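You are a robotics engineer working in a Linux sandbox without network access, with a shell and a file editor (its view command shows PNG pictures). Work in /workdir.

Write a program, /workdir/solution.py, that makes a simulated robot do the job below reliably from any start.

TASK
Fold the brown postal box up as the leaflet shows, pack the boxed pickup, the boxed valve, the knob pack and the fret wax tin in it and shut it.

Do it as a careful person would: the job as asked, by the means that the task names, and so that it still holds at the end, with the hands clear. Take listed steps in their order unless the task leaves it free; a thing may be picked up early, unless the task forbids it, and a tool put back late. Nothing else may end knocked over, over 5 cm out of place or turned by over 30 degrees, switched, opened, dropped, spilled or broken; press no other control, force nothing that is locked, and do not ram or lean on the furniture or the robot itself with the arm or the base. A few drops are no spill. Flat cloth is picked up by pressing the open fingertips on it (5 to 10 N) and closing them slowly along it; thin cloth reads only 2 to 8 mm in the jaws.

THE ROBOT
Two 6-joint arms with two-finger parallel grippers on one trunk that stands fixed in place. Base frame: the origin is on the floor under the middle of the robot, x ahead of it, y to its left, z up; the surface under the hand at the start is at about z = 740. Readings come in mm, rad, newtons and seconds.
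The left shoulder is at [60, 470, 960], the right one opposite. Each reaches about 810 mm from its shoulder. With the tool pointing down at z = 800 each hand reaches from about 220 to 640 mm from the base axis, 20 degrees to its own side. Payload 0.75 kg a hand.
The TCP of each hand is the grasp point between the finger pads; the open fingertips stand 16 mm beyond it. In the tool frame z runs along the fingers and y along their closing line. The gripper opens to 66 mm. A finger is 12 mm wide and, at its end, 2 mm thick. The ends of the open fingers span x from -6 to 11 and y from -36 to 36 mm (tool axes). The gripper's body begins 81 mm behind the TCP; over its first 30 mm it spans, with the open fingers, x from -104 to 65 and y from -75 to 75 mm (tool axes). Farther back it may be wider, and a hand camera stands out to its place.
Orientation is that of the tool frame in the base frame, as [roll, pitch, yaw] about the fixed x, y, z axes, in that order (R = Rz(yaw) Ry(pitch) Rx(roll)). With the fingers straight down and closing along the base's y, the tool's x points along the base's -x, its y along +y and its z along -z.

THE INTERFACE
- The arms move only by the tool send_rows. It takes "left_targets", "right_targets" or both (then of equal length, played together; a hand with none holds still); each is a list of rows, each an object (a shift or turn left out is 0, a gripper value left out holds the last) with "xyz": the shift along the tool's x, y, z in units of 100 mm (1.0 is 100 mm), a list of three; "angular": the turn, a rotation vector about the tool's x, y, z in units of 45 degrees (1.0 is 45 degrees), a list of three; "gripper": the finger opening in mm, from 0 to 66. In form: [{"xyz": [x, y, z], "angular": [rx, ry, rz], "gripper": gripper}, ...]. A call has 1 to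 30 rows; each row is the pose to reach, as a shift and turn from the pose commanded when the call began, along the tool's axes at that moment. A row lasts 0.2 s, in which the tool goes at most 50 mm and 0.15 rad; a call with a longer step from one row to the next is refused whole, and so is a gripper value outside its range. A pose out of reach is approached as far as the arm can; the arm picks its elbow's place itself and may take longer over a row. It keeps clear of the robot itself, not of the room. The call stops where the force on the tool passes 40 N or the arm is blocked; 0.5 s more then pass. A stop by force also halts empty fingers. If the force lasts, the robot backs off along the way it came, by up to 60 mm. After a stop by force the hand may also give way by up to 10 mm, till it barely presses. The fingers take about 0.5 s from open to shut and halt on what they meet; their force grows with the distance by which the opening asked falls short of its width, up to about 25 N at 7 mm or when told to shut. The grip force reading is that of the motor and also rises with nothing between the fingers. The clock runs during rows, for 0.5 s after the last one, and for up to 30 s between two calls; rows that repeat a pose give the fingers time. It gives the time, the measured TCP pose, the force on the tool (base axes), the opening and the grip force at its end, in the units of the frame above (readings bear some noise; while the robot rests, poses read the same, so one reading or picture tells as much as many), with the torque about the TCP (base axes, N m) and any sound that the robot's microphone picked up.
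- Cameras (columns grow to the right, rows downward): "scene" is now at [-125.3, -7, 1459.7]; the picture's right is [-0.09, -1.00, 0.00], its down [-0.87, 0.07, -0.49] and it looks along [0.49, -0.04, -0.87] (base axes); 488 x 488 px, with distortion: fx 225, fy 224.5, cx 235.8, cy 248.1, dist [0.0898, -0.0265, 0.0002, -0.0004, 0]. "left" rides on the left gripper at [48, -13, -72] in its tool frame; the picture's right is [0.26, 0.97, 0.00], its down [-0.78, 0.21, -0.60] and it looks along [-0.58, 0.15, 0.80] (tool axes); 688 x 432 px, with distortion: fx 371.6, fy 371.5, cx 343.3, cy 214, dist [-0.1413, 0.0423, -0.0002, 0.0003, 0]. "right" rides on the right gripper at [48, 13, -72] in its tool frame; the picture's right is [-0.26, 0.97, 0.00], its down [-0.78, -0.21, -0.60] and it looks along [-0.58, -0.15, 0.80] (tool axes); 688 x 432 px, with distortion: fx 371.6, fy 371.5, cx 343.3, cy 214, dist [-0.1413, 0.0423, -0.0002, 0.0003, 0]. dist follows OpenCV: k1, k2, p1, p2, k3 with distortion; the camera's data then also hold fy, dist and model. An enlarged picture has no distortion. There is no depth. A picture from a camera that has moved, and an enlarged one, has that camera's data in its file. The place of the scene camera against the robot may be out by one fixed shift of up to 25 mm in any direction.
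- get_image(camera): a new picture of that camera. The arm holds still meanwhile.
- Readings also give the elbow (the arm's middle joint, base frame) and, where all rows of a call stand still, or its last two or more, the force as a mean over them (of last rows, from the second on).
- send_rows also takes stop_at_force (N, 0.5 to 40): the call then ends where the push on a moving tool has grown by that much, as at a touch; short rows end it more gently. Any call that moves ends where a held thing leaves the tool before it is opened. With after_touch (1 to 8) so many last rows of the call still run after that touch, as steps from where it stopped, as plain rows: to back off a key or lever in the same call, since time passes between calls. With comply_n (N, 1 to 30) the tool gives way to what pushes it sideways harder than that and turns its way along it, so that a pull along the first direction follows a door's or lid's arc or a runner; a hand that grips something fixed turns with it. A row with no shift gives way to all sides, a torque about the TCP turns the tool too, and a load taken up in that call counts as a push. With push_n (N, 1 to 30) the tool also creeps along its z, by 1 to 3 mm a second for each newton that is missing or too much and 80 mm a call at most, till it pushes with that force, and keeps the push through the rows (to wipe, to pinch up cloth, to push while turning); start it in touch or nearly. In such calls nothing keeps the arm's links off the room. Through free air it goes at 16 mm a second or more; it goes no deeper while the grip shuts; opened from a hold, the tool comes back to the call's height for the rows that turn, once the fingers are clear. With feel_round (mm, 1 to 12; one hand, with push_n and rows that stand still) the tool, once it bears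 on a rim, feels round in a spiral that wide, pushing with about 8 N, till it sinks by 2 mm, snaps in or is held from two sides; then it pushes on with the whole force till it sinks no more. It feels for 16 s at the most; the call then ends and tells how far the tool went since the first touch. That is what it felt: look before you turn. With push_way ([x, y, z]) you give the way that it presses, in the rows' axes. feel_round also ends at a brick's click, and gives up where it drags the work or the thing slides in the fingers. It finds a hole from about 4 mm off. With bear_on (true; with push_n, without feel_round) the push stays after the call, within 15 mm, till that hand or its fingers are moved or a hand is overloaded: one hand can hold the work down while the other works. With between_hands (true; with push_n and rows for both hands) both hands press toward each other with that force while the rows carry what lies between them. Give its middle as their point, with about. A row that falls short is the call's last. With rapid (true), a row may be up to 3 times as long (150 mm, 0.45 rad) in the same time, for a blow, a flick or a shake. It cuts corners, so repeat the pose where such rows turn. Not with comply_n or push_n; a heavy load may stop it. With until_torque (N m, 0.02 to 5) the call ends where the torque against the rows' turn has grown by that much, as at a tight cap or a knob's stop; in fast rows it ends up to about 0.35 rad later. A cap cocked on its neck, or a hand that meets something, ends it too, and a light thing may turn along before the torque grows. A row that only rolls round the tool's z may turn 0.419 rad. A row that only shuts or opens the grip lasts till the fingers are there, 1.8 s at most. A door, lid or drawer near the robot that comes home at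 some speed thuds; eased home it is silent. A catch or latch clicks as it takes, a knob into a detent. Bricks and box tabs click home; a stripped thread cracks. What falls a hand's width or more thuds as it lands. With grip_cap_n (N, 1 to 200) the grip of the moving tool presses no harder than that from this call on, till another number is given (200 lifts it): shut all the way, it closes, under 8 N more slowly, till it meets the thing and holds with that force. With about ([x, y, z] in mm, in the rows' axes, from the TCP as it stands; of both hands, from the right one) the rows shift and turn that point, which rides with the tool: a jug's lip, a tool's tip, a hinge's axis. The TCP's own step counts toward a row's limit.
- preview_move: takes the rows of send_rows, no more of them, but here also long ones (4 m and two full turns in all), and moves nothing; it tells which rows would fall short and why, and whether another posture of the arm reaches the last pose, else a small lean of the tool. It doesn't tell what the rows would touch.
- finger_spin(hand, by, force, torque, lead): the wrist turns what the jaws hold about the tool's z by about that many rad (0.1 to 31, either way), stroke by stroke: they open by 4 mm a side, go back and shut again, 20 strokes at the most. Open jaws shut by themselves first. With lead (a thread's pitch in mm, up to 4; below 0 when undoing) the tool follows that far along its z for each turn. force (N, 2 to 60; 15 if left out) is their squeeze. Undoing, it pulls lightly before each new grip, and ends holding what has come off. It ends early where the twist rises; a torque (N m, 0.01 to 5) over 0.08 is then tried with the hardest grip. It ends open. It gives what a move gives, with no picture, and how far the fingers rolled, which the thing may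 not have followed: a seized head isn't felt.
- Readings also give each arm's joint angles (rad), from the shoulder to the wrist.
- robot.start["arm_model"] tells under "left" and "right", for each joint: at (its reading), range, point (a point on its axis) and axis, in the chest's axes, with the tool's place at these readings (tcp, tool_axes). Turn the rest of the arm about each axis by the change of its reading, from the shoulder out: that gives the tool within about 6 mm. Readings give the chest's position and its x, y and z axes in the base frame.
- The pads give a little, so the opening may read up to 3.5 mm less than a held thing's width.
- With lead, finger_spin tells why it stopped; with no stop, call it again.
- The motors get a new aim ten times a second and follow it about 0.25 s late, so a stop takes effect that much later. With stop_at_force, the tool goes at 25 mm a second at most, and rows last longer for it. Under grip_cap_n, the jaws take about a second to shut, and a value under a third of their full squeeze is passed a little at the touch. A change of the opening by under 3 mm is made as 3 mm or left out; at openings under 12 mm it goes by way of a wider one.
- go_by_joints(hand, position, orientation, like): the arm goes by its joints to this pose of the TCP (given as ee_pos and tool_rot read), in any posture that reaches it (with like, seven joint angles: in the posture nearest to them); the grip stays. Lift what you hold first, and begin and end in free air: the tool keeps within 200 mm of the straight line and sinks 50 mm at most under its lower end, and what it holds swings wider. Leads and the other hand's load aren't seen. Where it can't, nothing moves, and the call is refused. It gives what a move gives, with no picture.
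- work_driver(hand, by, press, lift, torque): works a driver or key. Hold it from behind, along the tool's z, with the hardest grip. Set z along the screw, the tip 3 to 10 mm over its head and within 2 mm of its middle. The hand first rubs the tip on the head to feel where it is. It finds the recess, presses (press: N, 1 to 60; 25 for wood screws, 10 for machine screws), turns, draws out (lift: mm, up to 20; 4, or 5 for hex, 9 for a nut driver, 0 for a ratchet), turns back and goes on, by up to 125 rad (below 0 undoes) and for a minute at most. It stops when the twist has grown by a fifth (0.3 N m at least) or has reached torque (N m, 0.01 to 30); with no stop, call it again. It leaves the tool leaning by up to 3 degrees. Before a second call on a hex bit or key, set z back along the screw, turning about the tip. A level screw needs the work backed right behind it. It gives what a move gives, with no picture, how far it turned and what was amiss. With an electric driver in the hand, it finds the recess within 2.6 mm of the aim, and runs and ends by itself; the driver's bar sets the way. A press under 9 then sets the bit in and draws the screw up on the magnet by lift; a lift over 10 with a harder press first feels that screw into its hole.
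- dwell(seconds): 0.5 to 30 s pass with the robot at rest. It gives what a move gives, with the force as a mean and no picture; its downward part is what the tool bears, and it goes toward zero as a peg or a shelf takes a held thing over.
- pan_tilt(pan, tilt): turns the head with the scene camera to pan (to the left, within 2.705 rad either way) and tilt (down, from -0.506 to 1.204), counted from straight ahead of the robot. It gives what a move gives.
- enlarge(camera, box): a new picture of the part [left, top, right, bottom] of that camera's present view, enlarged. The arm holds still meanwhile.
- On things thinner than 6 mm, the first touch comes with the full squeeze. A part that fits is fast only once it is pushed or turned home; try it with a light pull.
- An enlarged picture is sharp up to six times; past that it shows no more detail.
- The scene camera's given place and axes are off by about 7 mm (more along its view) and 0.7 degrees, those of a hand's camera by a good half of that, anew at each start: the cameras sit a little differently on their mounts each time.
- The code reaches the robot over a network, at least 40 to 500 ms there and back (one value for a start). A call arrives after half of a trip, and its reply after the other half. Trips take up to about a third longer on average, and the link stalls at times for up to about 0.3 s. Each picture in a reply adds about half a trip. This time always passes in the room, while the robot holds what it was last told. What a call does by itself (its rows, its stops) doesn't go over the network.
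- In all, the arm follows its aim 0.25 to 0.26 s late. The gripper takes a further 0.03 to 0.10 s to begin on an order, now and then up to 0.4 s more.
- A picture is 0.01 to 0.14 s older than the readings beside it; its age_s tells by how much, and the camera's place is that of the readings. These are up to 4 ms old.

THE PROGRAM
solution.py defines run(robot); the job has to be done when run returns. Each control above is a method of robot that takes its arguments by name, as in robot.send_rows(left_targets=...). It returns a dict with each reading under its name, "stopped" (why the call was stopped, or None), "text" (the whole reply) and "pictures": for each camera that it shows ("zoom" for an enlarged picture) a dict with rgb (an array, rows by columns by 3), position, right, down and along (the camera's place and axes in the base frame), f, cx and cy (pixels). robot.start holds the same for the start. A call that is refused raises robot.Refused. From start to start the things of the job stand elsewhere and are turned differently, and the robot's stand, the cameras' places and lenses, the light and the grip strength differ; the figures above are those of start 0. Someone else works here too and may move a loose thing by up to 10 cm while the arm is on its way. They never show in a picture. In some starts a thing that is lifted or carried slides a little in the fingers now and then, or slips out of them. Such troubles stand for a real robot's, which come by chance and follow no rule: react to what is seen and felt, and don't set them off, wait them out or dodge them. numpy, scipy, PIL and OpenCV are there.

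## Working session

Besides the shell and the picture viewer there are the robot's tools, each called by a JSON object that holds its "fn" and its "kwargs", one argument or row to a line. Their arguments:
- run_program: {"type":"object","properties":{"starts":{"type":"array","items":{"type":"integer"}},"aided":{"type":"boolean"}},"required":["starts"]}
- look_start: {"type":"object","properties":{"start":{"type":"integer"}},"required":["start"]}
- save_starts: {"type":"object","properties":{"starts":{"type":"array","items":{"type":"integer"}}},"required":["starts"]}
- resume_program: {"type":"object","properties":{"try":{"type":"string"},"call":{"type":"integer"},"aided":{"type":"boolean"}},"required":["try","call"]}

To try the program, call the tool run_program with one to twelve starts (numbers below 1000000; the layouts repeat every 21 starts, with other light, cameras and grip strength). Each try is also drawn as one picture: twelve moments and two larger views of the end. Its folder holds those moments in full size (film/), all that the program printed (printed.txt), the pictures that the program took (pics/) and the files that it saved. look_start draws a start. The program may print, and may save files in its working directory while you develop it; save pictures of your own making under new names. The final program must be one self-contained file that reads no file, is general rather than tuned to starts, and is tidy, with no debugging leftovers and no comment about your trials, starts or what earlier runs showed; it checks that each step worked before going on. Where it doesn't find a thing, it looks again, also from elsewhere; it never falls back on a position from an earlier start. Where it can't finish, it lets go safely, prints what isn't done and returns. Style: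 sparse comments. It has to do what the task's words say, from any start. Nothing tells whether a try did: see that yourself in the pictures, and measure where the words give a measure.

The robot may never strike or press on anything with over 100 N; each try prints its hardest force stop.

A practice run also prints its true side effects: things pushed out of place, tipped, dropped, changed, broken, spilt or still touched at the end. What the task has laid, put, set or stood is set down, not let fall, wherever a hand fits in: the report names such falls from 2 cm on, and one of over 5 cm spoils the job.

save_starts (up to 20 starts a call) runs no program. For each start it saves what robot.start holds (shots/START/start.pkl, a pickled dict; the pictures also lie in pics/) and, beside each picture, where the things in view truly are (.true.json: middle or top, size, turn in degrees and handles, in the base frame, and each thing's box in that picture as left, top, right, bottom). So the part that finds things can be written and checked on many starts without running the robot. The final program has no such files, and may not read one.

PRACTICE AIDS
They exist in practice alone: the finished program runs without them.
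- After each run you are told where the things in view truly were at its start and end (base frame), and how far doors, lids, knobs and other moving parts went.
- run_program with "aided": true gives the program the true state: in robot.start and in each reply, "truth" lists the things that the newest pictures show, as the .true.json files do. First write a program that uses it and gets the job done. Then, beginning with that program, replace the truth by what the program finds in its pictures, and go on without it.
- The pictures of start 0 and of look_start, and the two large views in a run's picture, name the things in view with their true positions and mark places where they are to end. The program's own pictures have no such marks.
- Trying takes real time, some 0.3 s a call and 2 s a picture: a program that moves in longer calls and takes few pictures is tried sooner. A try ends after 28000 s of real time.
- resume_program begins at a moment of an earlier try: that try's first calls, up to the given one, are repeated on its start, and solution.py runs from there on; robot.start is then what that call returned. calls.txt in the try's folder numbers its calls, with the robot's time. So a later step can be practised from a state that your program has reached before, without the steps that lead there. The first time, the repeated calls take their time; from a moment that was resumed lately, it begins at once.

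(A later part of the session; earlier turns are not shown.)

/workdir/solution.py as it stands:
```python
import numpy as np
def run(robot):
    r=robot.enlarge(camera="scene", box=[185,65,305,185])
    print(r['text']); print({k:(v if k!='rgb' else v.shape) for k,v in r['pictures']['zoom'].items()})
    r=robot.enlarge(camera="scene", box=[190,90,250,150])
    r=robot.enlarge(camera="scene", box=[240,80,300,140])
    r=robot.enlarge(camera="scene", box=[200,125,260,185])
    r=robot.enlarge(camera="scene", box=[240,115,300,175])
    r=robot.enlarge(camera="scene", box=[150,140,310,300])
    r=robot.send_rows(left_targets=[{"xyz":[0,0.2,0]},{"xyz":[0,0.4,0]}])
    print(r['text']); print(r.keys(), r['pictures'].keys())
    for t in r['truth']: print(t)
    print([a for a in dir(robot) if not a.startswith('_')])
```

```bash
cd /workdir; ls -R runs/002_start0; head -c 3500 runs/002_start0/printed.txt; cat runs/002_start0/calls.txt
```

```text
runs/002_start0:
calls.txt
film
film.png
pics
printed.txt
solution.py

runs/002_start0/film:
00_0s.png
01_0s.png
02_0s.png
03_0s.png
04_0s.png
05_0s.png
06_4s.png
07_4s.png
08_4s.png
09_4s.png
10_4s.png
11_4s.png

runs/002_start0/pics:
000_left.json
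000_left.png
000_right.json
000_right.png
000_scene.json
000_scene.png
001_zoom.json
001_zoom.png
002_zoom.json
002_zoom.png
003_zoom.json
003_zoom.png
004_zoom.json
004_zoom.png
005_zoom.json
005_zoom.png
006_zoom.json
006_zoom.png
4.12 times; it has an f, cx and cy of its own
{'position': array([-125.3,   -7. , 1459.7]), 'right': array([-0.0852, -0.9964,  0.    ]), 'down': array([-0.8692,  0.0743, -0.4888]), 'along': array([ 0.487 , -0.0416, -0.8724]), 'f': 926.6, 'cx': 206.8, 'cy': 734.0, 'age_s': 0.082, 'rgb': (488, 488, 3)}
t: 3.9
left_ee_pos: [344.3, 114.7, 970.2]
left_tool_rot: [3.115, -0.021, 3.141]
left_ft_force: [6.0, -8.7, 0.4]
left_torque: [0.11, 0.16, 0.05]
left_grip_width: 65.9
left_grasp_force: 0.1
left_joint angles: [0.895, 0.375, 0.0, 1.354, 0.0, 1.445, 0.894]
left_elbow: [162.9, 341.1, 1216.9]
right_ee_pos: [446.0, -349.7, 999.8]
right_tool_rot: [-3.138, -0.009, -3.141]
right_ft_force: [-1.3, 0.2, -0.3]
right_torque: [-0.01, -0.05, -0.01]
right_grip_width: 65.9
right_grasp_force: 0.0
right_joint angles: [0.302, 0.171, 0.0, 1.553, 0.0, 1.426, 0.302]
right_elbow: [164.9, -436.9, 1246.1]
left joints allow a turn about the tool's z of: [3.84, -2.094]
chest position: [-0.1, -0.0, 960.0]
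chest axes: [[1.0, 0.0, 0.0], [0.0, 1.0, 0.0], [0.0, 0.0, 1.0]]
head pan, tilt: [-0.086, 1.059]
dict_keys(['stopped', 'text', 't', 'left_ee_pos', 'left_tool_rot', 'left_ft_force', 'left_torque', 'left_grip_width', 'left_grasp_force', 'left_joint angles', 'left_elbow', 'right_ee_pos', 'right_tool_rot', 'right_ft_force', 'right_torque', 'right_grip_width', 'right_grasp_force', 'right_joint angles', 'right_elbow', "left joints allow a turn about the tool's z of", 'chest position', 'chest axes', 'head pan, tilt', 'truth', 'pictures']) dict_keys([])
{'name': 'brown postal box', 'centre': [436.0, -85.0, 741.0], 'size': [193.0, 163.0, 3.0], 'yaw': 2.0, 'tilt': 0, 'foot_top_z': [740.0, 743.0]}
{'name': 'boxed pickup', 'centre': [492.0, -532.0, 752.0], 'size': [90.0, 36.0, 24.0], 'yaw': 61.0, 'tilt': 0, 'foot_top_z': [740.0, 764.0]}
{'name': 'brown postal box inside', 'top': [436.0, -83.0, 743.0], 'size': [166.0, 126.0], 'yaw': 2.0}
{'name': 'boxed valve', 'centre': [292.0, -380.0, 753.0], 'size': [75.0, 28.0, 26.0], 'yaw': 47.0, 'tilt': 0, 'foot_top_z': [740.0, 766.0]}
{'name': 'knob pack', 'centre': [282.0, 264.0, 751.0], 'size': [60.0, 42.0, 22.0], 'yaw': 91.0, 'tilt': 0, 'foot_top_z': [740.0, 762.0]}
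{'name': 'fret wax tin', 'centre': [428.0, 317.0, 750.0], 'size': [48.0, 48.0, 21.0], 'yaw': -113.0, 'tilt': 0, 'foot_top_z': [740.0, 761.0]}
{'name': 'brown postal box left lid wing', 'centre': [316.0, 125.0, 741.0], 'handles': [[298.0, 137.0, 741.0]], 'moves': 'turns', 'axis': [-0.04, 1.0, 0.0], 'pivot': [336.0, 123.0, 741.0], 'now': 0.0, 'shut_open': [90.0, 0.0]}
{'name': 'brown postal box lid', 'centre': [428.0, 126.0, 741.0], 'moves': 'turns', 'axis': [1.0, 0.04, 0.0], 'pivot': [431.0, 50.0, 741.0], 'now': 0.0, 'shut_open': [90.0, 0.0]}
{'name': 'brown postal box left back ear', 'centre': [309.0, 18.0, 741.0], 'handles': [[319.0, 41.0, 741.0]], 'moves': 'turns', 'axis': [1.0, 0.04, 0.0], 'pivot': [309.0, -12.0, 741.0], 'now': 0.0, 'shut_open': [90.0, 0.0]}
{'name': 'brown postal box back wall', 'centre': [432.0, 23.0, 741.0], 'moves': 'turns', 'axis': [1.0, 0.04, 0.0], 'pivot': [433.0, -3.0, 741.0], 'now': -0.0, 'shut_open': [90.0, 0.0]}
{'name': 'brown postal box lid flap', 'centre': [424.0, 225.0, 741.0], 'handles': [[424.0, 239.0, 741.0]], 'moves': 'turns', 'axis': [1.0, 0.04, 0.0], 'pivot': [425.0, 202.0, 741.0], 'now': 0.0, 'shut_open': [90.0, 0.0]}
{'name': 'brown postal box inner wall', 'centre': [443.0, -252.0, 741.0], 'handles': [[443.0, -271.0, 741.0]], 'moves': '1 0.2 s enlarge
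2 0.7 s enlarge
3 1.2 s enlarge
4 1.6 s enlarge
5 2.1 s enlarge
6 2.5 s enlarge
7 3.9 s send_rows
```

```bash
cd /workdir/runs/002_start0/pics; python3 -c "
import cv2,numpy as np
a=[cv2.imread(f'00{i}_zoom.png') for i in range(1,7)]
a=[cv2.resize(x,(650,650),interpolation=cv2.INTER_CUBIC) for x in a]
cv2.imwrite('/workdir/pics/leaf.png',np.vstack([np.hstack(a[:3]),np.hstack(a[3:])]))"
```

```text
(no output)
```

View /workdir/pics/leaf.png

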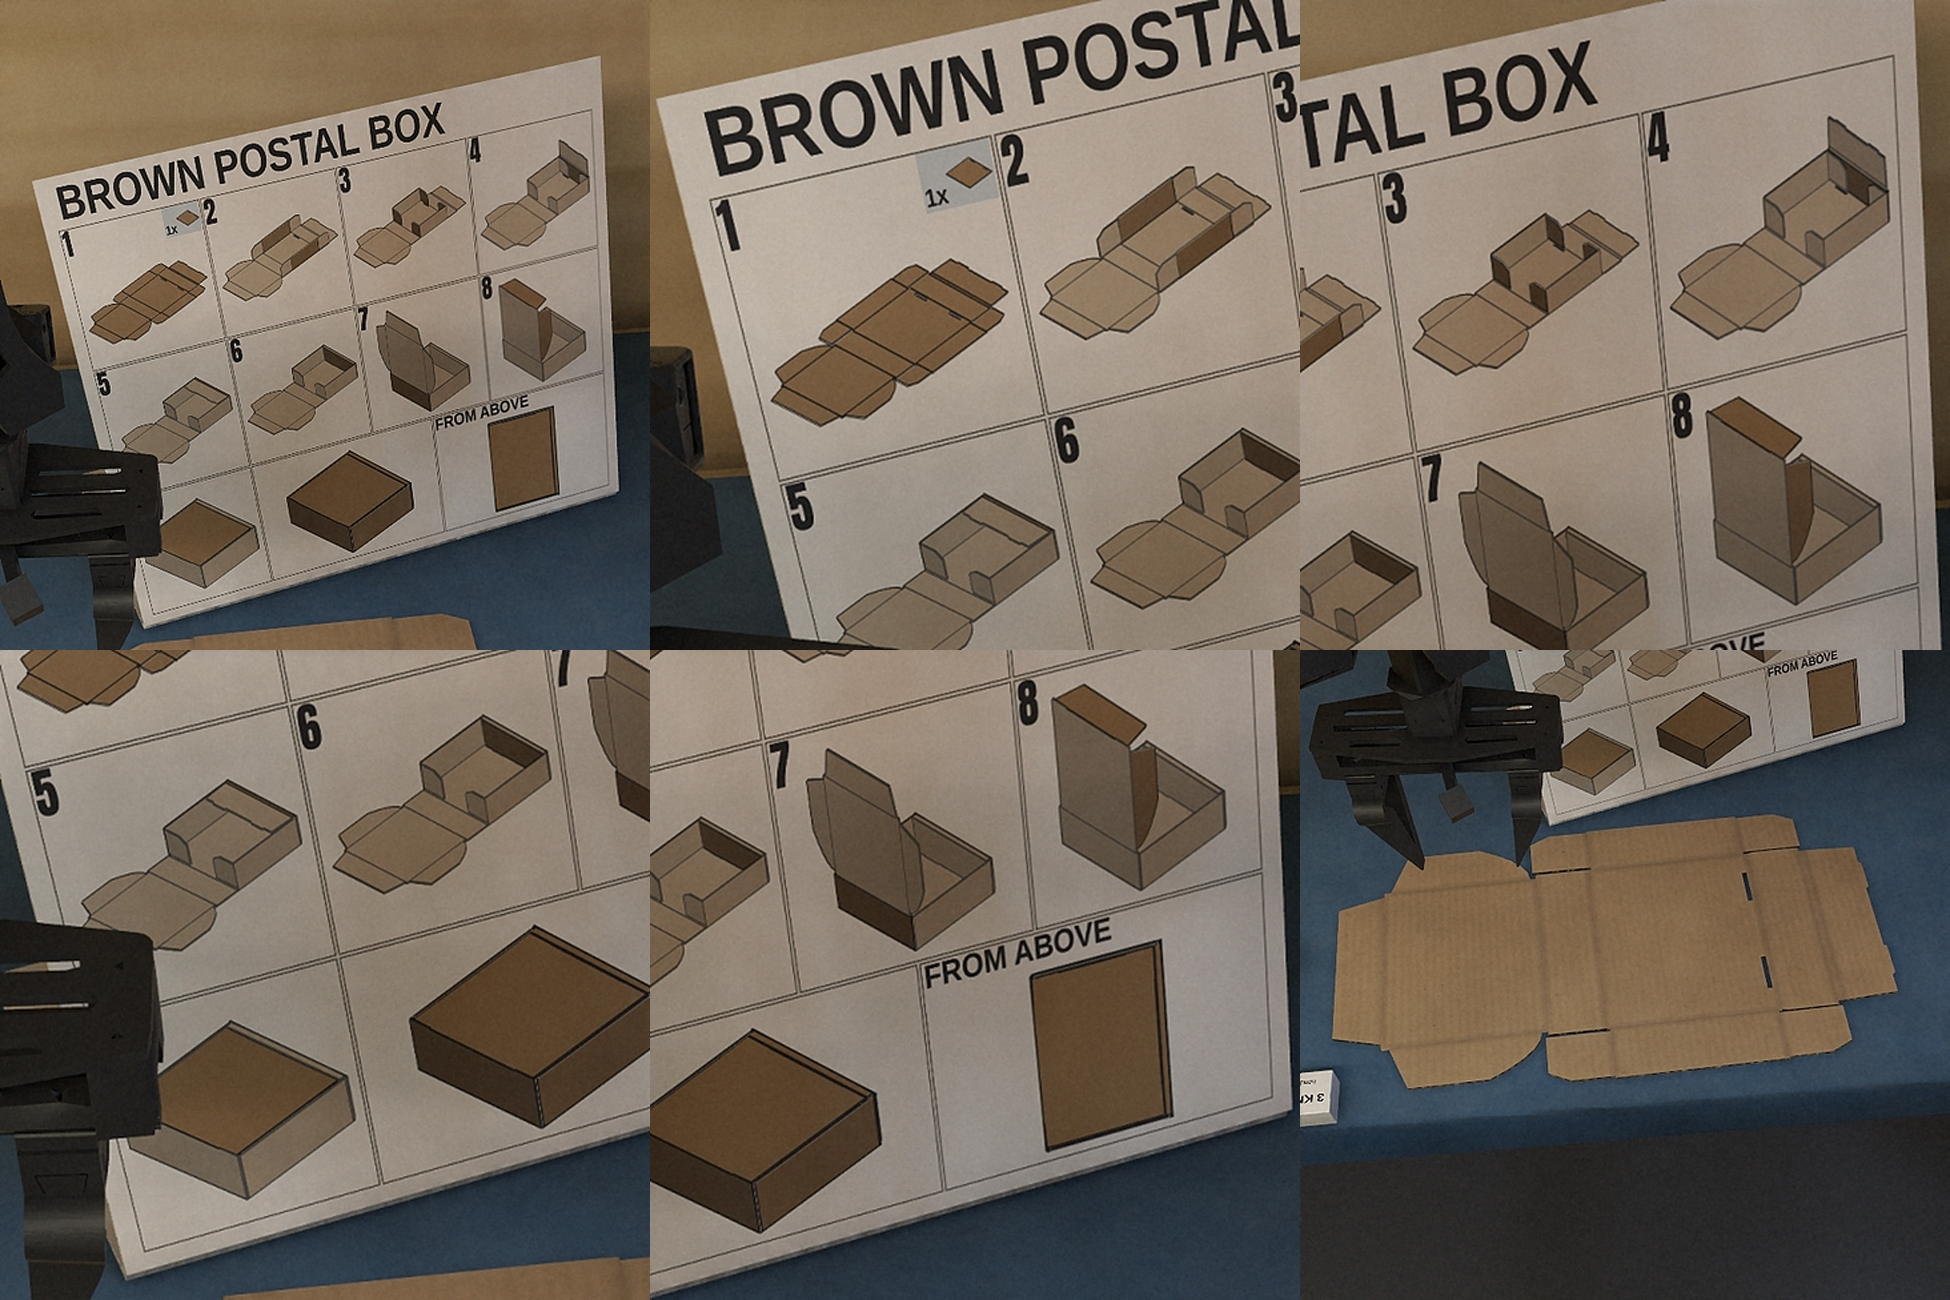

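View /workdir/runs/002_start0/film.png

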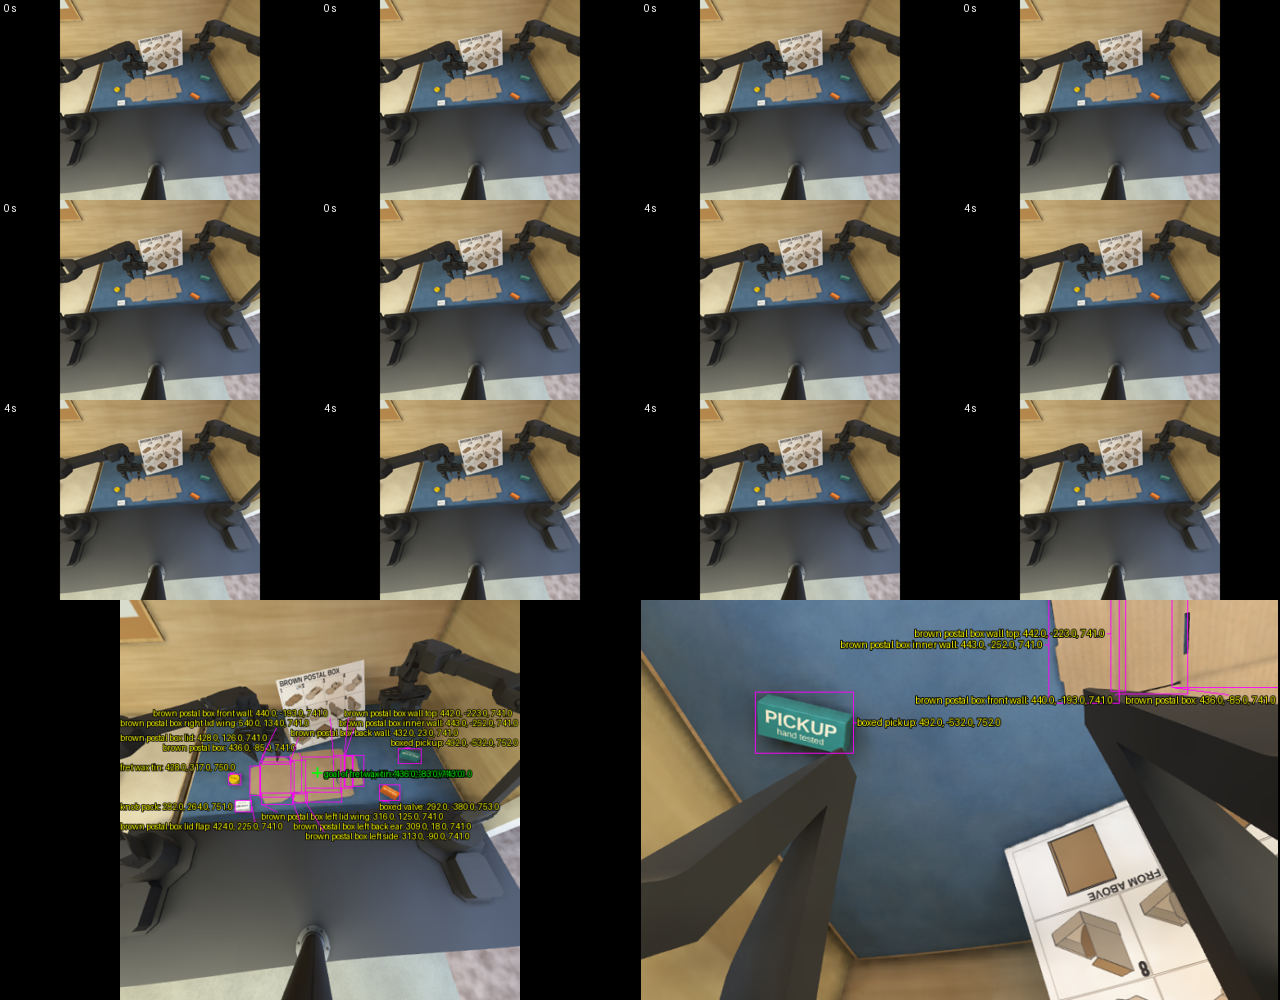

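```bash
cd /workdir; python3 - <<'E'
import json,glob,numpy as np,collections
acc=collections.defaultdict(list)
for s in range(20):
    th={}
    for c in ('left','right','scene'):
        d=json.load(open(f'shots/{s}/pics/000_{c}.true.json'))
        for t in d['things']: th[t['name']]=t
    b=th['brown postal box']
    c=np.array(b['centre'][:2])
    v=np.array(th['brown postal box lid flap']['pivot'][:2])-np.array(th['brown postal box inner wall']['pivot'][:2])
    yaw=np.arctan2(v[1],v[0])-np.pi/2
    R=np.array([[np.cos(yaw),-np.sin(yaw)],[np.sin(yaw),np.cos(yaw)]])
    for n,t in th.items():
        if 'moves' in t:
            for k in ('centre','pivot'):
                acc[n,k].append(R.T@(np.array(t[k][:2])-c))
            if 'handles' in t: acc[n,'h'].append(R.T@(np.array(t['handles'][0][:2])-c))
            acc[n,'now'].append([t['now'],t['centre'][2]])
            acc[n,'so'].append(t['shut_open'])
for k in sorted(acc): print(k,len(acc[k]),np.round(np.mean(acc[k],0),1),np.round(np.std(acc[k],0),1))
import pickle
for s in range(20):
    d=pickle.load(open(f'shots/{s}/start.pkl','rb'))
    p=d['pictures']['scene']
    print(s,p['position'],p['f'],p['rgb'].shape,d['head pan, tilt'],d['chest position'],d['left_ee_pos'],d['right_ee_pos'],d['arm_model']['left']['point'][1], d['pictures']['left']['f'])
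E
```

```text
Traceback (most recent call last):
  File "<stdin>", line 10, in <module>
KeyError: 'brown postal box lid flap'
```

```bash
cd /workdir; python3 - <<'E'
import json,glob,numpy as np,collections
acc=collections.defaultdict(list)
for s in range(20):
    th={}
    for c in ('left','right','scene'):
        d=json.load(open(f'shots/{s}/pics/000_{c}.true.json'))
        for t in d['things']: th[t['name']]=t
    b=th['brown postal box']
    c=np.array(b['centre'][:2])
    try:
        v=np.array(th['brown postal box lid flap']['pivot'][:2])-np.array(th['brown postal box inner wall']['pivot'][:2])
        yaw=np.arctan2(v[1],v[0])-np.pi/2
    except KeyError: yaw=np.radians(b['yaw'])
    R=np.array([[np.cos(yaw),-np.sin(yaw)],[np.sin(yaw),np.cos(yaw)]])
    for n,t in th.items():
        if 'moves' in t:
            for k in ('centre','pivot'):
                acc[n,k].append(R.T@(np.array(t[k][:2])-c))
            if 'handles' in t: acc[n,'h'].append(R.T@(np.array(t['handles'][0][:2])-c))
            acc[n,'now'].append([t['now'],t['centre'][2]])
            acc[n,'so'].append(t['shut_open'])
for k in sorted(acc): print(k,len(acc[k]),np.round(np.mean(acc[k],0),1),np.round(np.std(acc[k],0),1))
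import pickle
for s in range(20):
    d=pickle.load(open(f'shots/{s}/start.pkl','rb'))
    p=d['pictures']['scene']
    print(s,p['position'],p['f'],p['rgb'].shape,d['head pan, tilt'],d['chest position'],d['left_ee_pos'],d['right_ee_pos'],d['arm_model']['left']['point'][1], d['pictures']['left']['f'])
E
```

```text
('brown postal box back wall', 'centre') 20 [ -0.  108.3] [0.5 0.3]
('brown postal box back wall', 'now') 20 [  0. 741.] [0. 0.]
('brown postal box back wall', 'pivot') 20 [-0.  81.8] [0.4 0.3]
('brown postal box back wall', 'so') 20 [90.  0.] [0. 0.]
('brown postal box front wall', 'centre') 17 [   0.2 -108.1] [0.6 0.4]
('brown postal box front wall', 'now') 17 [  0. 741.] [0. 0.]
('brown postal box front wall', 'pivot') 17 [  0.  -81.6] [0.6 0.4]
('brown postal box front wall', 'so') 17 [90.  0.] [0. 0.]
('brown postal box inner wall', 'centre') 14 [-1.000e-01 -1.674e+02] [0.7 0.4]
('brown postal box inner wall', 'h') 14 [  -0.2 -185.7] [0.7 0.5]
('brown postal box inner wall', 'now') 14 [  0. 741.] [0. 0.]
('brown postal box inner wall', 'pivot') 14 [-1.000e-01 -1.414e+02] [0.7 0.4]
('brown postal box inner wall', 'so') 14 [90.  0.] [0. 0.]
('brown postal box left back ear', 'centre') 15 [-122.9  107.7] [0.5 0.7]
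('brown postal box left back ear', 'h') 15 [-112.4  130.4] [0.6 0.5]
('brown postal box left back ear', 'now') 15 [  0. 741.] [0. 0.]
('brown postal box left back ear', 'pivot') 15 [-123.7   78.3] [0.5 0.6]
('brown postal box left back ear', 'so') 15 [90.  0.] [0. 0.]
('brown postal box left front ear', 'centre') 14 [-122.9 -107.7] [0.5 0.6]
('brown postal box left front ear', 'h') 14 [-112.4 -130.4] [0.7 0.5]
('brown postal box left front ear', 'now') 14 [  0. 741.] [0. 0.]
('brown postal box left front ear', 'pivot') 14 [-123.7  -78.2] [0.4 0.7]
('brown postal box left front ear', 'so') 14 [90.  0.] [0. 0.]
('brown postal box left lid wing', 'centre') 18 [-112.3  214.6] [0.9 0.6]
('brown postal box left lid wing', 'h') 18 [-128.9  227.2] [0.9 0.5]
('brown postal box left lid wing', 'now') 18 [  0. 741.] [0. 0.]
('brown postal box left lid wing', 'pivot') 18 [-91.9 211.4] [0.8 0.5]
('brown postal box left lid wing', 'so') 18 [90.  0.] [0. 0.]
('brown postal box left side', 'centre') 14 [-123.2   -0. ] [0.3 0.6]
('brown postal box left side', 'now') 14 [  0. 741.] [0. 0.]
('brown postal box left side', 'pivot') 14 [-96.6  -0.2] [0.3 0.6]
('brown postal box left side', 'so') 14 [90.  0.] [0. 0.]
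('brown postal box lid', 'centre') 18 [-1.000e-01  2.114e+02] [0.9 0.4]
('brown postal box lid', 'now') 18 [  0. 741.] [0. 0.]
('brown postal box lid', 'pivot') 18 [ -0.  134.7] [0.5 0.4]
('brown postal box lid', 'so') 18 [90.  0.] [0. 0.]
('brown postal box lid flap', 'centre') 13 [-3.000e-01  3.098e+02] [1.3 0.4]
('brown postal box lid flap', 'h') 13 [-3.000e-01  3.244e+02] [1.2 0.4]
('brown postal box lid flap', 'now') 13 [  0. 741.] [0. 0.]
('brown postal box lid flap', 'pivot') 13 [ -0.3 287.5] [1.2 0.4]
('brown postal box lid flap', 'so') 13 [90.  0.] [0. 0.]
('brown postal box right back ear', 'centre') 10 [122.9 107.6] [0.5 0.6]
('brown postal box right back ear', 'h') 10 [118.8 130.3] [0.7 0.6]
('brown postal box right back ear', 'now') 10 [  0. 741.] [0. 0.]
('brown postal box right back ear', 'pivot') 10 [123.7  78.2] [0.2 0.6]
('brown postal box right back ear', 'so') 10 [90.  0.] [0. 0.]
('brown postal box right front ear', 'centre') 9 [ 123.1 -107.7] [0.7 0.5]
('brown postal box right front ear', 'h') 9 [ 118.9 -130.2] [0.7 0.6]
('brown postal box right front ear', 'now') 9 [  0. 741.] [0. 0.]
('brown postal box right front ear', 'pivot') 9 [123.7 -78.2] [0.8 0.7]
('brown postal box right front ear', 'so') 9 [90.  0.] [0. 0.]
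('brown postal box right lid wing', 'centre') 13 [112.2 214.7] [0.8 0.5]
('brown postal box right lid wing', 'h') 13 [128.9 227.2] [0.9 0.8]
('brown postal box right lid wing', 'now') 13 [  0. 741.] [0. 0.]
('brown postal box right lid wing', 'pivot') 13 [ 91.7 211.3] [0.7 0.4]
('brown postal box right lid wing', 'so') 13 [90.  0.] [0. 0.]
('brown postal box right side', 'centre') 9 [123.1  -0. ] [0.3 0.8]
('brown postal box right side', 'now') 9 [  0. 741.] [0. 0.]
('brown postal box right side', 'pivot') 9 [96.6 -0.2] [0.5 0.5]
('brown postal box right side', 'so') 9 [90.  0.] [0. 0.]
('brown postal box wall top', 'centre') 16 [   0.  -138.2] [0.7 0.4]
('brown postal box wall top', 'now') 16 [  0. 741.] [0. 0.]
('brown postal box wall top', 'pivot') 16 [   0.  -134.4] [0.7 0.4]
('brown postal box wall top', 'so') 16 [90.  0.] [0. 0.]
0 [-125.3   -7.  1459.7] 225.0 (488, 488, 3) [-0.086, 1.059] [-0.1, -0.0, 960.0] [345.5, 77.5, 978.9] [445.9, -349.6, 999.7] [60.0, 470.0, 0.0] 371.6
1 [-121.2   -8.2 1463.5] 222.1 (488, 488, 3) [-0.096, 1.016] [0.1, -0.1, 959.9] [337.8, 106.1, 993.0] [457.2, -307.2, 991.7] [60.0, 470.0, 0.0] 371.6
2 [ -97.2   -6.8 1494.3] 192.5 (488, 488, 3) [-0.063, 0.705] [-0.1, -0.1, 960.0] [344.5, 82.8, 991.7] [370.7, -193.2, 1000.0] [60.0, 470.0, 0.0] 371.6
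3 [-102.2   -1.6 1485.6] 204.9 (488, 488, 3) [-0.016, 0.785] [0.0, 0.1, 960.0] [347.5, 67.5, 1016.6] [389.2, -271.3, 1024.8] [60.0, 470.0, 0.0] 371.6
4 [-129.9   -4.1 1455.8] 206.9 (488, 488, 3) [-0.052, 1.11] [0.0, -0.1, 959.9] [276.0, 90.9, 1055.0] [361.5, -210.8, 990.1] [60.0, 470.0, 0.0] 371.6
5 [-115.8    2.2 1468.6] 213.5 (488, 488, 3) [0.024, 0.958] [0.1, 0.0, 960.0] [324.3, 143.1, 1018.4] [315.7, -160.1, 1059.1] [60.0, 470.0, 0.0] 371.6
6 [ -98.3    2.  1491.9] 216.0 (488, 488, 3) [0.017, 0.726] [-0.1, 0.1, 960.0] [324.7, 140.2, 1002.7] [330.0, -129.6, 1032.0] [60.0, 470.0, 0.0] 371.6
7 [-107.3   -5.5 1478.8] 223.3 (488, 488, 3) [-0.056, 0.852] [0.1, 0.0, 960.0] [280.6, 73.2, 1049.1] [363.7, -206.7, 978.8] [60.0, 470.0, 0.0] 371.6
8 [-118.9    1.7 1465.5] 206.5 (488, 488, 3) [0.019, 0.993] [0.0, -0.2, 960.0] [400.5, 120.9, 969.1] [364.2, -206.1, 1043.5] [60.0, 470.0, 0.0] 371.6
9 [-111.8   -5.4 1473.2] 192.6 (488, 488, 3) [-0.058, 0.909] [0.1, 0.1, 960.0] [285.0, 54.3, 1049.9] [377.0, -181.5, 1007.1] [60.0, 470.0, 0.0] 371.6
10 [-1.1260e+02 -1.3000e+00  1.4721e+03] 227.7 (488, 488, 3) [-0.014, 0.92] [0.0, 0.1, 960.0] [276.8, 87.0, 1052.2] [388.0, -225.9, 1020.2] [60.0, 470.0, 0.0] 371.6
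11 [-124.9   -4.1 1459.9] 193.7 (488, 488, 3) [-0.051, 1.058] [-0.0, -0.0, 960.0] [336.1, 111.3, 1000.5] [413.9, -283.4, 986.4] [60.0, 470.0, 0.0] 371.6
12 [ -96.7   -2.8 1494.9] 196.2 (488, 488, 3) [-0.024, 0.7] [-0.0, -0.0, 960.0] [342.7, 89.5, 988.6] [306.8, -177.0, 1069.6] [60.0, 470.0, 0.0] 371.6
13 [-111.2  -12.7 1474.7] 210.8 (488, 488, 3) [-0.133, 0.894] [-0.0, 0.1, 959.9] [353.1, 23.1, 978.3] [395.3, -396.1, 1036.2] [60.0, 470.0, 0.0] 371.6
14 [-106.4   -8.1 1480.1] 196.9 (488, 488, 3) [-0.08, 0.84] [-0.1, 0.1, 959.9] [326.2, 138.5, 1061.1] [330.0, -129.1, 1057.4] [60.0, 470.0, 0.0] 371.6
15 [-105.2   -3.5 1481.5] 218.5 (488, 488, 3) [-0.035, 0.826] [0.1, 0.1, 960.1] [327.2, 134.5, 1004.5] [324.4, -142.0, 1036.7] [60.0, 470.0, 0.0] 371.6
16 [-107.6   -6.1 1478.5] 216.4 (488, 488, 3) [-0.061, 0.855] [0.0, 0.0, 960.2] [328.1, 133.4, 1003.5] [315.8, -159.9, 1054.3] [60.0, 470.0, 0.0] 371.6
17 [-117.    -2.7 1467.3] 205.6 (488, 488, 3) [-0.03, 0.974] [-0.1, 0.1, 960.0] [344.8, 82.1, 1016.7] [403.0, -246.3, 976.3] [60.0, 470.0, 0.0] 371.6
18 [-110.3   -9.8 1475.4] 195.1 (488, 488, 3) [-0.101, 0.887] [0.1, -0.0, 959.8] [335.9, 112.3, 1050.0] [265.4, -118.1, 1076.5] [60.0, 470.0, 0.0] 371.6
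19 [-1.2740e+02  1.1000e+00  1.4578e+03] 240.3 (488, 488, 3) [0.016, 1.086] [0.1, 0.1, 960.2] [344.6, 80.8, 1033.9] [367.1, -199.7, 1041.8] [60.0, 470.0, 0.0] 371.6
```

```bash
mkdir -p /workdir/dev; cd /workdir/dev; cat > lib0.py <<'E'
import numpy as np, cv2, pickle, time
from scipy.spatial.transform import Rotation as Rot
np.set_printoptions(precision=1, suppress=True, linewidth=160)
def rpy(v): return Rot.from_euler('xyz', v).as_matrix()
def to_rpy(R): return Rot.from_matrix(R).as_euler('xyz')
def rv(R): return Rot.from_matrix(R).as_rotvec()
def rot(v): return Rot.from_rotvec(v).as_matrix()
def unit(v): v=np.asarray(v,float); return v/np.linalg.norm(v)
def frame(z,y):
    z=unit(z); y=np.asarray(y,float); y=unit(y-z*(y@z)); return np.column_stack([np.cross(y,z),y,z])
DOWN=frame([0,0,-1],[0,1,0])
HANDS=('left','right')
class Rig:
    def __init__(s,robot):
        s.r=robot; s.last=robot.start; s.n=0; s.log=[]
        s.cmd={h:s.meas(h) for h in HANDS}
    def meas(s,h): return np.array(s.last[h+'_ee_pos'],float), rpy(s.last[h+'_tool_rot'])
    def force(s,h): return np.array(s.last[h+'_ft_force'])
    def call(s,name,**kw):
        r=getattr(s.r,name)(**kw); s.n+=1
        if 'left_ee_pos' in r: s.last=r
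        s.log.append((s.n,name,kw,r,{h:s.cmd[h] for h in HANDS}))
        return r
    def save(s): pickle.dump(s.log,open('log.pkl','wb'))
    def joints(s,h,p,R,**kw):
        r=s.call('go_by_joints',hand=h,position=[float(x) for x in p],orientation=[float(x) for x in to_rpy(R)],**kw)
        s.cmd[h]=(np.array(p,float),R); return r
    def move(s,step=25.,turn=0.1,hold=0,**kw):
        """left=[(p,R,grip)...]"""
        ways={h:kw.pop(h) for h in HANDS if h in kw}
        ways={h:([w] if isinstance(w,tuple) else w) for h,w in ways.items()}
        n=max(len(w) for w in ways.values()); rows={h:[] for h in ways}; cur={h:s.cmd[h] for h in ways}
        for i in range(n):
            tg={h:w[min(i,len(w)-1)] for h,w in ways.items()}
            tg={h:(np.array(cur[h][0] if t[0] is None else t[0],float),cur[h][1] if t[1] is None else t[1],t[2] if len(t)>2 else None) for h,t in tg.items()}
            k=max(max(1,int(np.ceil(np.linalg.norm(t[0]-cur[h][0])/step-1e-6)),int(np.ceil(np.linalg.norm(rv(cur[h][1].T@t[1]))/turn-1e-6))) for h,t in tg.items())
            for h,t in tg.items():
                p0,R0=cur[h]; w=rv(R0.T@t[1])
                for j in range(1,k+1): rows[h].append((p0+(t[0]-p0)*j/k,R0@rot(w*j/k),t[2]))
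                cur[h]=t[:2]
        for h in rows: rows[h]+= [rows[h][-1]]*hold
        N=len(next(iter(rows.values())))
        for a in range(0,N,30):
            args={}
            for h in rows:
                p0,R0=s.cmd[h]; L=[]
                for p,R,g in rows[h][a:a+30]:
                    d={'xyz':(R0.T@(p-p0)/100).tolist(),'angular':(rv(R0.T@R)/(np.pi/4)).tolist()}
                    if g is not None: d['gripper']=float(g)
                    L.append(d)
                args[h+'_targets']=L
            for h in rows: s.cmd[h]=rows[h][a:a+30][-1][:2]
            r=s.call('send_rows',**args,**kw)
            if r['stopped']:
                print('STOP',r['stopped'])
                for h in rows: s.cmd[h]=s.meas(h)
                break
        return r
    def show(s,h,tag=''):
        p,R=s.meas(h); c,Rc=s.cmd[h]
        print(f"[{s.n}] {tag} {h} p={p} dp={p-c} dr={np.degrees(rv(R@Rc.T))} F={s.force(h)} g={s.last[h+'_grip_width']}")
    def zoom(s,p,half,cam='scene'):
        c=s.scene
        u=project(c,np.array([p],float))[0]
        w=half*c['f']/np.linalg.norm(np.array(p)-c['position'])
        b=[int(round(x)) for x in (u[0]-w,u[1]-w,u[0]+w,u[1]+w)]
        return s.call('enlarge',camera=cam,box=b)['pictures']['zoom']
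    def look(s,cam='scene'):
        c=s.call('get_image',camera=cam)['pictures'][cam]
        if cam=='scene': s.scene=c
        return c
def project(c,P):
    Rc=np.array([c['right'],c['down'],c['along']]); q=(np.asarray(P,float)-c['position'])@Rc.T
    x=q[...,0]/q[...,2]; y=q[...,1]/q[...,2]
    if 'dist' in c:
        k1,k2,p1,p2,k3=c['dist']; r2=x*x+y*y; k=1+r2*(k1+r2*(k2+r2*k3))
        x,y=x*k+2*p1*x*y+p2*(r2+2*x*x),y*k+p1*(r2+2*y*y)+2*p2*x*y
    return np.stack([c['f']*x+c['cx'],c.get('fy',c['f'])*y+c['cy']],-1)
E
cat > e1.py <<'E'
def run(robot):
    g=Rig(robot)
    r=g.call('pan_tilt',pan=0,tilt=0.9); print(r['text'])
    r=g.joints('left',[330,330,1000],DOWN); print(r['text']); g.show('left')
    r=g.joints('right',[330,-330,1000],DOWN); g.show('right')
    g.look()
    for p in ([436,-170,740],[436,0,740],[436,170,740]): g.zoom(p,160)
    r=g.call('preview_move',left_targets=[{'xyz':[0,0,0]},{'xyz':[-9,0,0]}]); print(r['text'])
    # gripper from several sides
    cp=g.scene['position']; P=np.array([250,60,1100.]); v=unit(P-cp)
    up=unit(np.cross(v,[0,1,0]))
    print(v,up)
    for R,gr in ((frame([0,-1,0],up),66),(frame([0,-1,0],up),0),(frame([0,-1,0],v),0)):
        try:
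            r=g.joints('left',P,R); g.show('left'); print(r['text'])
        except robot.Refused as e: print('refused',e); continue
        g.move(left=(None,None,gr),hold=2)
        g.zoom(P+[0,50,0],130); g.zoom(P+[0,20,0],60); g.look('left')
    g.save()
E
cat > b.sh <<'E'
#!/bin/bash
cd /workdir/dev; cat "$@" > /workdir/solution.py
E
chmod +x b.sh; ./b.sh lib0.py e1.py
```

```text
(no output)
```

{"fn": "run_program", "kwargs": {
  "starts": [0],
  "aided": true
}}

```text
start 0: the program ran to its end; ended at 22 s after 23 calls; force stops 0; side effects: none; picture: runs/003_start0/film.png
truly, at the start (base frame, mm): brown postal box middle [436.0, -85.0, 741.0], turned 2.0 degrees; boxed pickup middle [492.0, -532.0, 752.0], turned 61.0 degrees; brown postal box inside top [436.0, -83.0, 743.0], turned 2.0 degrees; boxed valve middle [292.0, -380.0, 753.0], turned 47.0 degrees; knob pack middle [282.0, 264.0, 751.0], turned 91.0 degrees; fret wax tin middle [428.0, 317.0, 750.0], turned -113.0 degrees; brown postal box left lid wing middle [316.0, 125.0, 741.0], turned to 0.0 degrees (shut 90.0, open 0.0); brown postal box left back ear middle [309.0, 18.0, 741.0], turned to 0.0 degrees (shut 90.0, open 0.0); brown postal box lid middle [428.0, 126.0, 741.0], turned to 0.0 degrees (shut 90.0, open 0.0); brown postal box back wall middle [432.0, 23.0, 741.0], turned to -0.0 degrees (shut 90.0, open 0.0); brown postal box inner wall middle [443.0, -252.0, 741.0], turned to -0.0 degrees (shut 90.0, open 0.0); brown postal box wall top middle [442.0, -223.0, 741.0], turned to -0.0 degrees (shut 90.0, open 0.0); brown postal box lid flap middle [424.0, 225.0, 741.0], turned to 0.0 degrees (shut 90.0, open 0.0); brown postal box left side middle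 [313.0, -90.0, 741.0], turned to 0.0 degrees (shut 90.0, open 0.0); brown postal box front wall middle [440.0, -193.0, 741.0], turned to -0.0 degrees (shut 90.0, open 0.0); brown postal box right lid wing middle [540.0, 134.0, 741.0], turned to 0.0 degrees (shut 90.0, open 0.0)
truly, at the end (base frame, mm): brown postal box middle [436.0, -85.0, 741.0], turned 2.0 degrees; boxed pickup middle [492.0, -532.0, 752.0], turned 61.0 degrees; brown postal box inside top [436.0, -83.0, 743.0], turned 2.0 degrees; boxed valve middle [292.0, -380.0, 753.0], turned 47.0 degrees; knob pack middle [282.0, 264.0, 751.0], turned 91.0 degrees; fret wax tin middle [428.0, 317.0, 750.0], turned -113.0 degrees; brown postal box left front ear middle [317.0, -197.0, 741.0], turned to -0.0 degrees (shut 90.0, open 0.0); brown postal box inner wall middle [443.0, -252.0, 741.0], turned to -0.0 degrees (shut 90.0, open 0.0); brown postal box wall top middle [442.0, -223.0, 741.0], turned to -0.0 degrees (shut 90.0, open 0.0); brown postal box front wall middle [440.0, -193.0, 741.0], turned to -0.0 degrees (shut 90.0, open 0.0); brown postal box left side middle [313.0, -90.0, 741.0], turned to 0.0 degrees (shut 90.0, open 0.0); brown postal box left back ear middle [309.0, 18.0, 741.0], turned to 0.0 degrees (shut 90.0, open 0.0); brown postal box left lid wing middle [316.0, 125.0, 741.0], turned to 0.0 degrees (shut 90.0, open 0.0); brown postal box right front ear middle [563.0, -188.0, 741.0], turned to -0.0 degrees (shut 90.0, open 0.0); brown postal box back wall middle [432.0, 23.0, 741.0], turned to -0.0 degrees (shut 90.0, open 0.0); brown postal box lid middle [428.0, 126.0, 741.0], turned to 0.0 degrees (shut 90.0, open 0.0)
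truly, parts that move: brown postal box left lid wing turns from 90 (shut) to 0 (open) degrees: 0 at the start, 0 to 0 on the way, 0 at the end; brown postal box left back ear turns from 90 (shut) to 0 (open) degrees: 0 at the start, 0 to 0 on the way, 0 at the end; brown postal box lid turns from 90 (shut) to 0 (open) degrees: 0 at the start, 0 to 0 on the way, 0 at the end; brown postal box back wall turns from 90 (shut) to 0 (open) degrees: -0 at the start, -0 to -0 on the way, -0 at the end; brown postal box inner wall turns from 90 (shut) to 0 (open) degrees: -0 at the start, -0 to -0 on the way, -0 at the end; brown postal box wall top turns from 90 (shut) to 0 (open) degrees: -0 at the start, -0 to -0 on the way, -0 at the end; brown postal box lid flap turns from 90 (shut) to 0 (open) degrees: 0 at the start, 0 to 0 on the way, 0 at the end; brown postal box left side turns from 90 (shut) to 0 (open) degrees: 0 at the start, 0 to 0 on the way, 0 at the end
ure reaches the last pose from here)
[ 0.7  0.1 -0.7] [ 0.7 -0.   0.7]
[9]  left p=[ 252.5   60.3 1098.7] dp=[ 2.5  0.3 -1.3] dr=[0.4 0.2 0.5] F=[-0.7 -0.6  2.9] g=65.9
t: 10.3
left_ee_pos: [252.5, 60.3, 1098.7]
left_tool_rot: [1.58, 0.806, 0.016]
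left_ft_force: [-0.7, -0.6, 2.9]
left_torque: [0.14, 0.07, 0.23]
left_grip_width: 65.9
left_grasp_force: 0.1
left_joint angles: [0.833, -0.091, 0.0, 2.239, -1.026, -0.892, 0.033]
left_elbow: [82.1, 446.2, 1263.9]
right_ee_pos: [330.1, -330.9, 990.8]
right_tool_rot: [-3.128, -0.028, 3.141]
right_ft_force: [5.5, 3.4, 0.1]
right_torque: [-0.08, 0.06, 0.03]
right_grip_width: 65.9
right_grasp_force: 0.0
right_joint angles: [0.475, -0.131, 0.0, 1.955, 0.0, 1.351, 0.475]
right_elbow: [77.9, -460.9, 1265.0]
chest position: [-0.1, -0.0, 960.0]
chest axes: [[1.0, 0.0, 0.0], [0.0, 1.0, 0.0], [0.0, 0.0, 1.0]]
head pan, tilt: [0.0, 0.901]
[14]  left p=[ 251.2   60.6 1097.6] dp=[ 1.2  0.6 -2.4] dr=[0.4 0.2 0.2] F=[0. 0. 2.] g=65.9
t: 14.1
left_ee_pos: [251.2, 60.6, 1097.6]
left_tool_rot: [1.581, 0.806, 0.01]
left_ft_force: [0.0, 0.0, 2.0]
left_torque: [0.1, 0.06, 0.16]
left_grip_width: 65.9
left_grasp_force: 0.1
left_joint angles: [0.834, -0.089, 0.0, 2.243, -1.03, -0.897, 0.031]
left_elbow: [82.1, 446.2, 1263.9]
right_ee_pos: [329.9, -331.0, 991.0]
right_tool_rot: [-3.128, -0.026, 3.141]
right_ft_force: [3.9, 1.6, 0.3]
right_torque: [-0.09, 0.13, 0.03]
right_grip_width: 65.9
right_grasp_force: 0.1
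right_joint angles: [0.475, -0.133, 0.0, 1.955, 0.0, 1.349, 0.475]
right_elbow: [76.8, -461.0, 1265.0]
chest position: [-0.1, -0.0, 960.0]
chest axes: [[1.0, 0.0, 0.0], [0.0, 1.0, 0.0], [0.0, 0.0, 1.0]]
head pan, tilt: [0.0, 0.901]
[19]  left p=[ 249.7   60.2 1096.1] dp=[-0.3  0.2 -3.9] dr=[ 0.6 -0.2 -0. ] F=[-1.   0.6  1.2] g=0.0
t: 19.4
left_ee_pos: [249.7, 60.2, 1096.1]
left_tool_rot: [-1.586, 0.772, 3.131]
left_ft_force: [-1.0, 0.6, 1.2]
left_torque: [0.01, 0.01, 0.03]
left_grip_width: 0.0
left_grasp_force: 18.9
left_joint angles: [0.836, -0.087, 0.0, 2.244, -1.033, -0.897, 1.597]
left_elbow: [82.0, 444.9, 1264.0]
right_ee_pos: [329.7, -331.0, 991.3]
right_tool_rot: [-3.129, -0.026, -3.141]
right_ft_force: [4.5, 2.4, 0.3]
right_torque: [-0.06, 0.01, 0.04]
right_grip_width: 65.9
right_grasp_force: 0.1
right_joint angles: [0.475, -0.134, 0.0, 1.957, 0.0, 1.349, 0.475]
right_elbow: [76.8, -461.0, 1265.0]
chest position: [-0.1, -0.0, 960.0]
chest axes: [[1.0, 0.0, 0.0], [0.0, 1.0, 0.0], [0.0, 0.0, 1.0]]
head pan, tilt: [0.0, 0.901]
```

```bash
cd /workdir/runs/003_start0; ls . pics | tr '\n' ' '; grep -n -A3 -E "^\[|row|reach" printed.txt | grep -v -E "left_|right_|^--" | head -30; cat > /workdir/dev/mont.py <<'E'
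import sys,cv2,numpy as np
def mont(files,out,cols=3,h=600):
    a=[]
    for f in files:
        x=cv2.imread(f) if isinstance(f,str) else f
        x=cv2.resize(x,(int(x.shape[1]*h/x.shape[0]),h),interpolation=cv2.INTER_CUBIC if h>x.shape[0] else cv2.INTER_AREA)
        if isinstance(f,str): cv2.putText(x,f.split('/')[-1][:-4],(4,18),0,0.6,(0,255,255),2)
        a.append(x)
    rows=[np.hstack(a[i:i+cols]) for i in range(0,len(a),cols)]
    W=max(r.shape[1] for r in rows)
    cv2.imwrite(out,np.vstack([np.pad(r,((0,0),(0,W-r.shape[1]),(0,0))) for r in rows]))
if __name__=='__main__':
    mont(sys.argv[3:],'/workdir/pics/m.png',int(sys.argv[1]),int(sys.argv[2]))
E
python3 /workdir/dev/mont.py 3 600 $(ls pics/*zoom.png)
```

```text
.: calls.txt film film.png log.pkl pics printed.txt solution.py  pics: 000_left.json 000_left.png 000_right.json 000_right.png 000_scene.json 000_scene.png 004_scene.json 004_scene.png 005_zoom.json 005_zoom.png 006_zoom.json 006_zoom.png 007_zoom.json 007_zoom.png 012_zoom.json 012_zoom.png 013_zoom.json 013_zoom.png 014_left.json 014_left.png 018_zoom.json 018_zoom.png 019_zoom.json 019_zoom.png 020_left.json 020_left.png 023_zoom.json 023_zoom.png 025_zoom.json 025_zoom.png 026_left.json 026_left.png 41:[2]  left p=[330.5 328.5 991. ] dp=[ 0.5 -1.5 -9. ] dr=[0.9 1.7 0. ] F=[ 6.9 -4.   1.1] g=65.9
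42:[3]  right p=[ 331.6 -330.3  991.1] dp=[ 1.6 -0.3 -8.9] dr=[-0.9  1.5 -0. ] F=[6.5 2.8 0.7] g=65.9
43:left hand would fall short: row 2 (row 2: the arm is stretched; short by 631.0 mm and 0.0 rad; no clear posture reaches the last pose from here)
44:[ 0.7  0.1 -0.7] [ 0.7 -0.   0.7]
45:[9]  left p=[ 252.5   60.3 1098.7] dp=[ 2.5  0.3 -1.3] dr=[0.4 0.2 0.5] F=[-0.7 -0.6  2.9] g=65.9
46-t: 10.3
66:[14]  left p=[ 251.2   60.6 1097.6] dp=[ 1.2  0.6 -2.4] dr=[0.4 0.2 0.2] F=[0. 0. 2.] g=65.9
67-t: 14.1
87:[19]  left p=[ 249.7   60.2 1096.1] dp=[-0.3  0.2 -3.9] dr=[ 0.6 -0.2 -0. ] F=[-1.   0.6  1.2] g=0.0
88-t: 19.4
```

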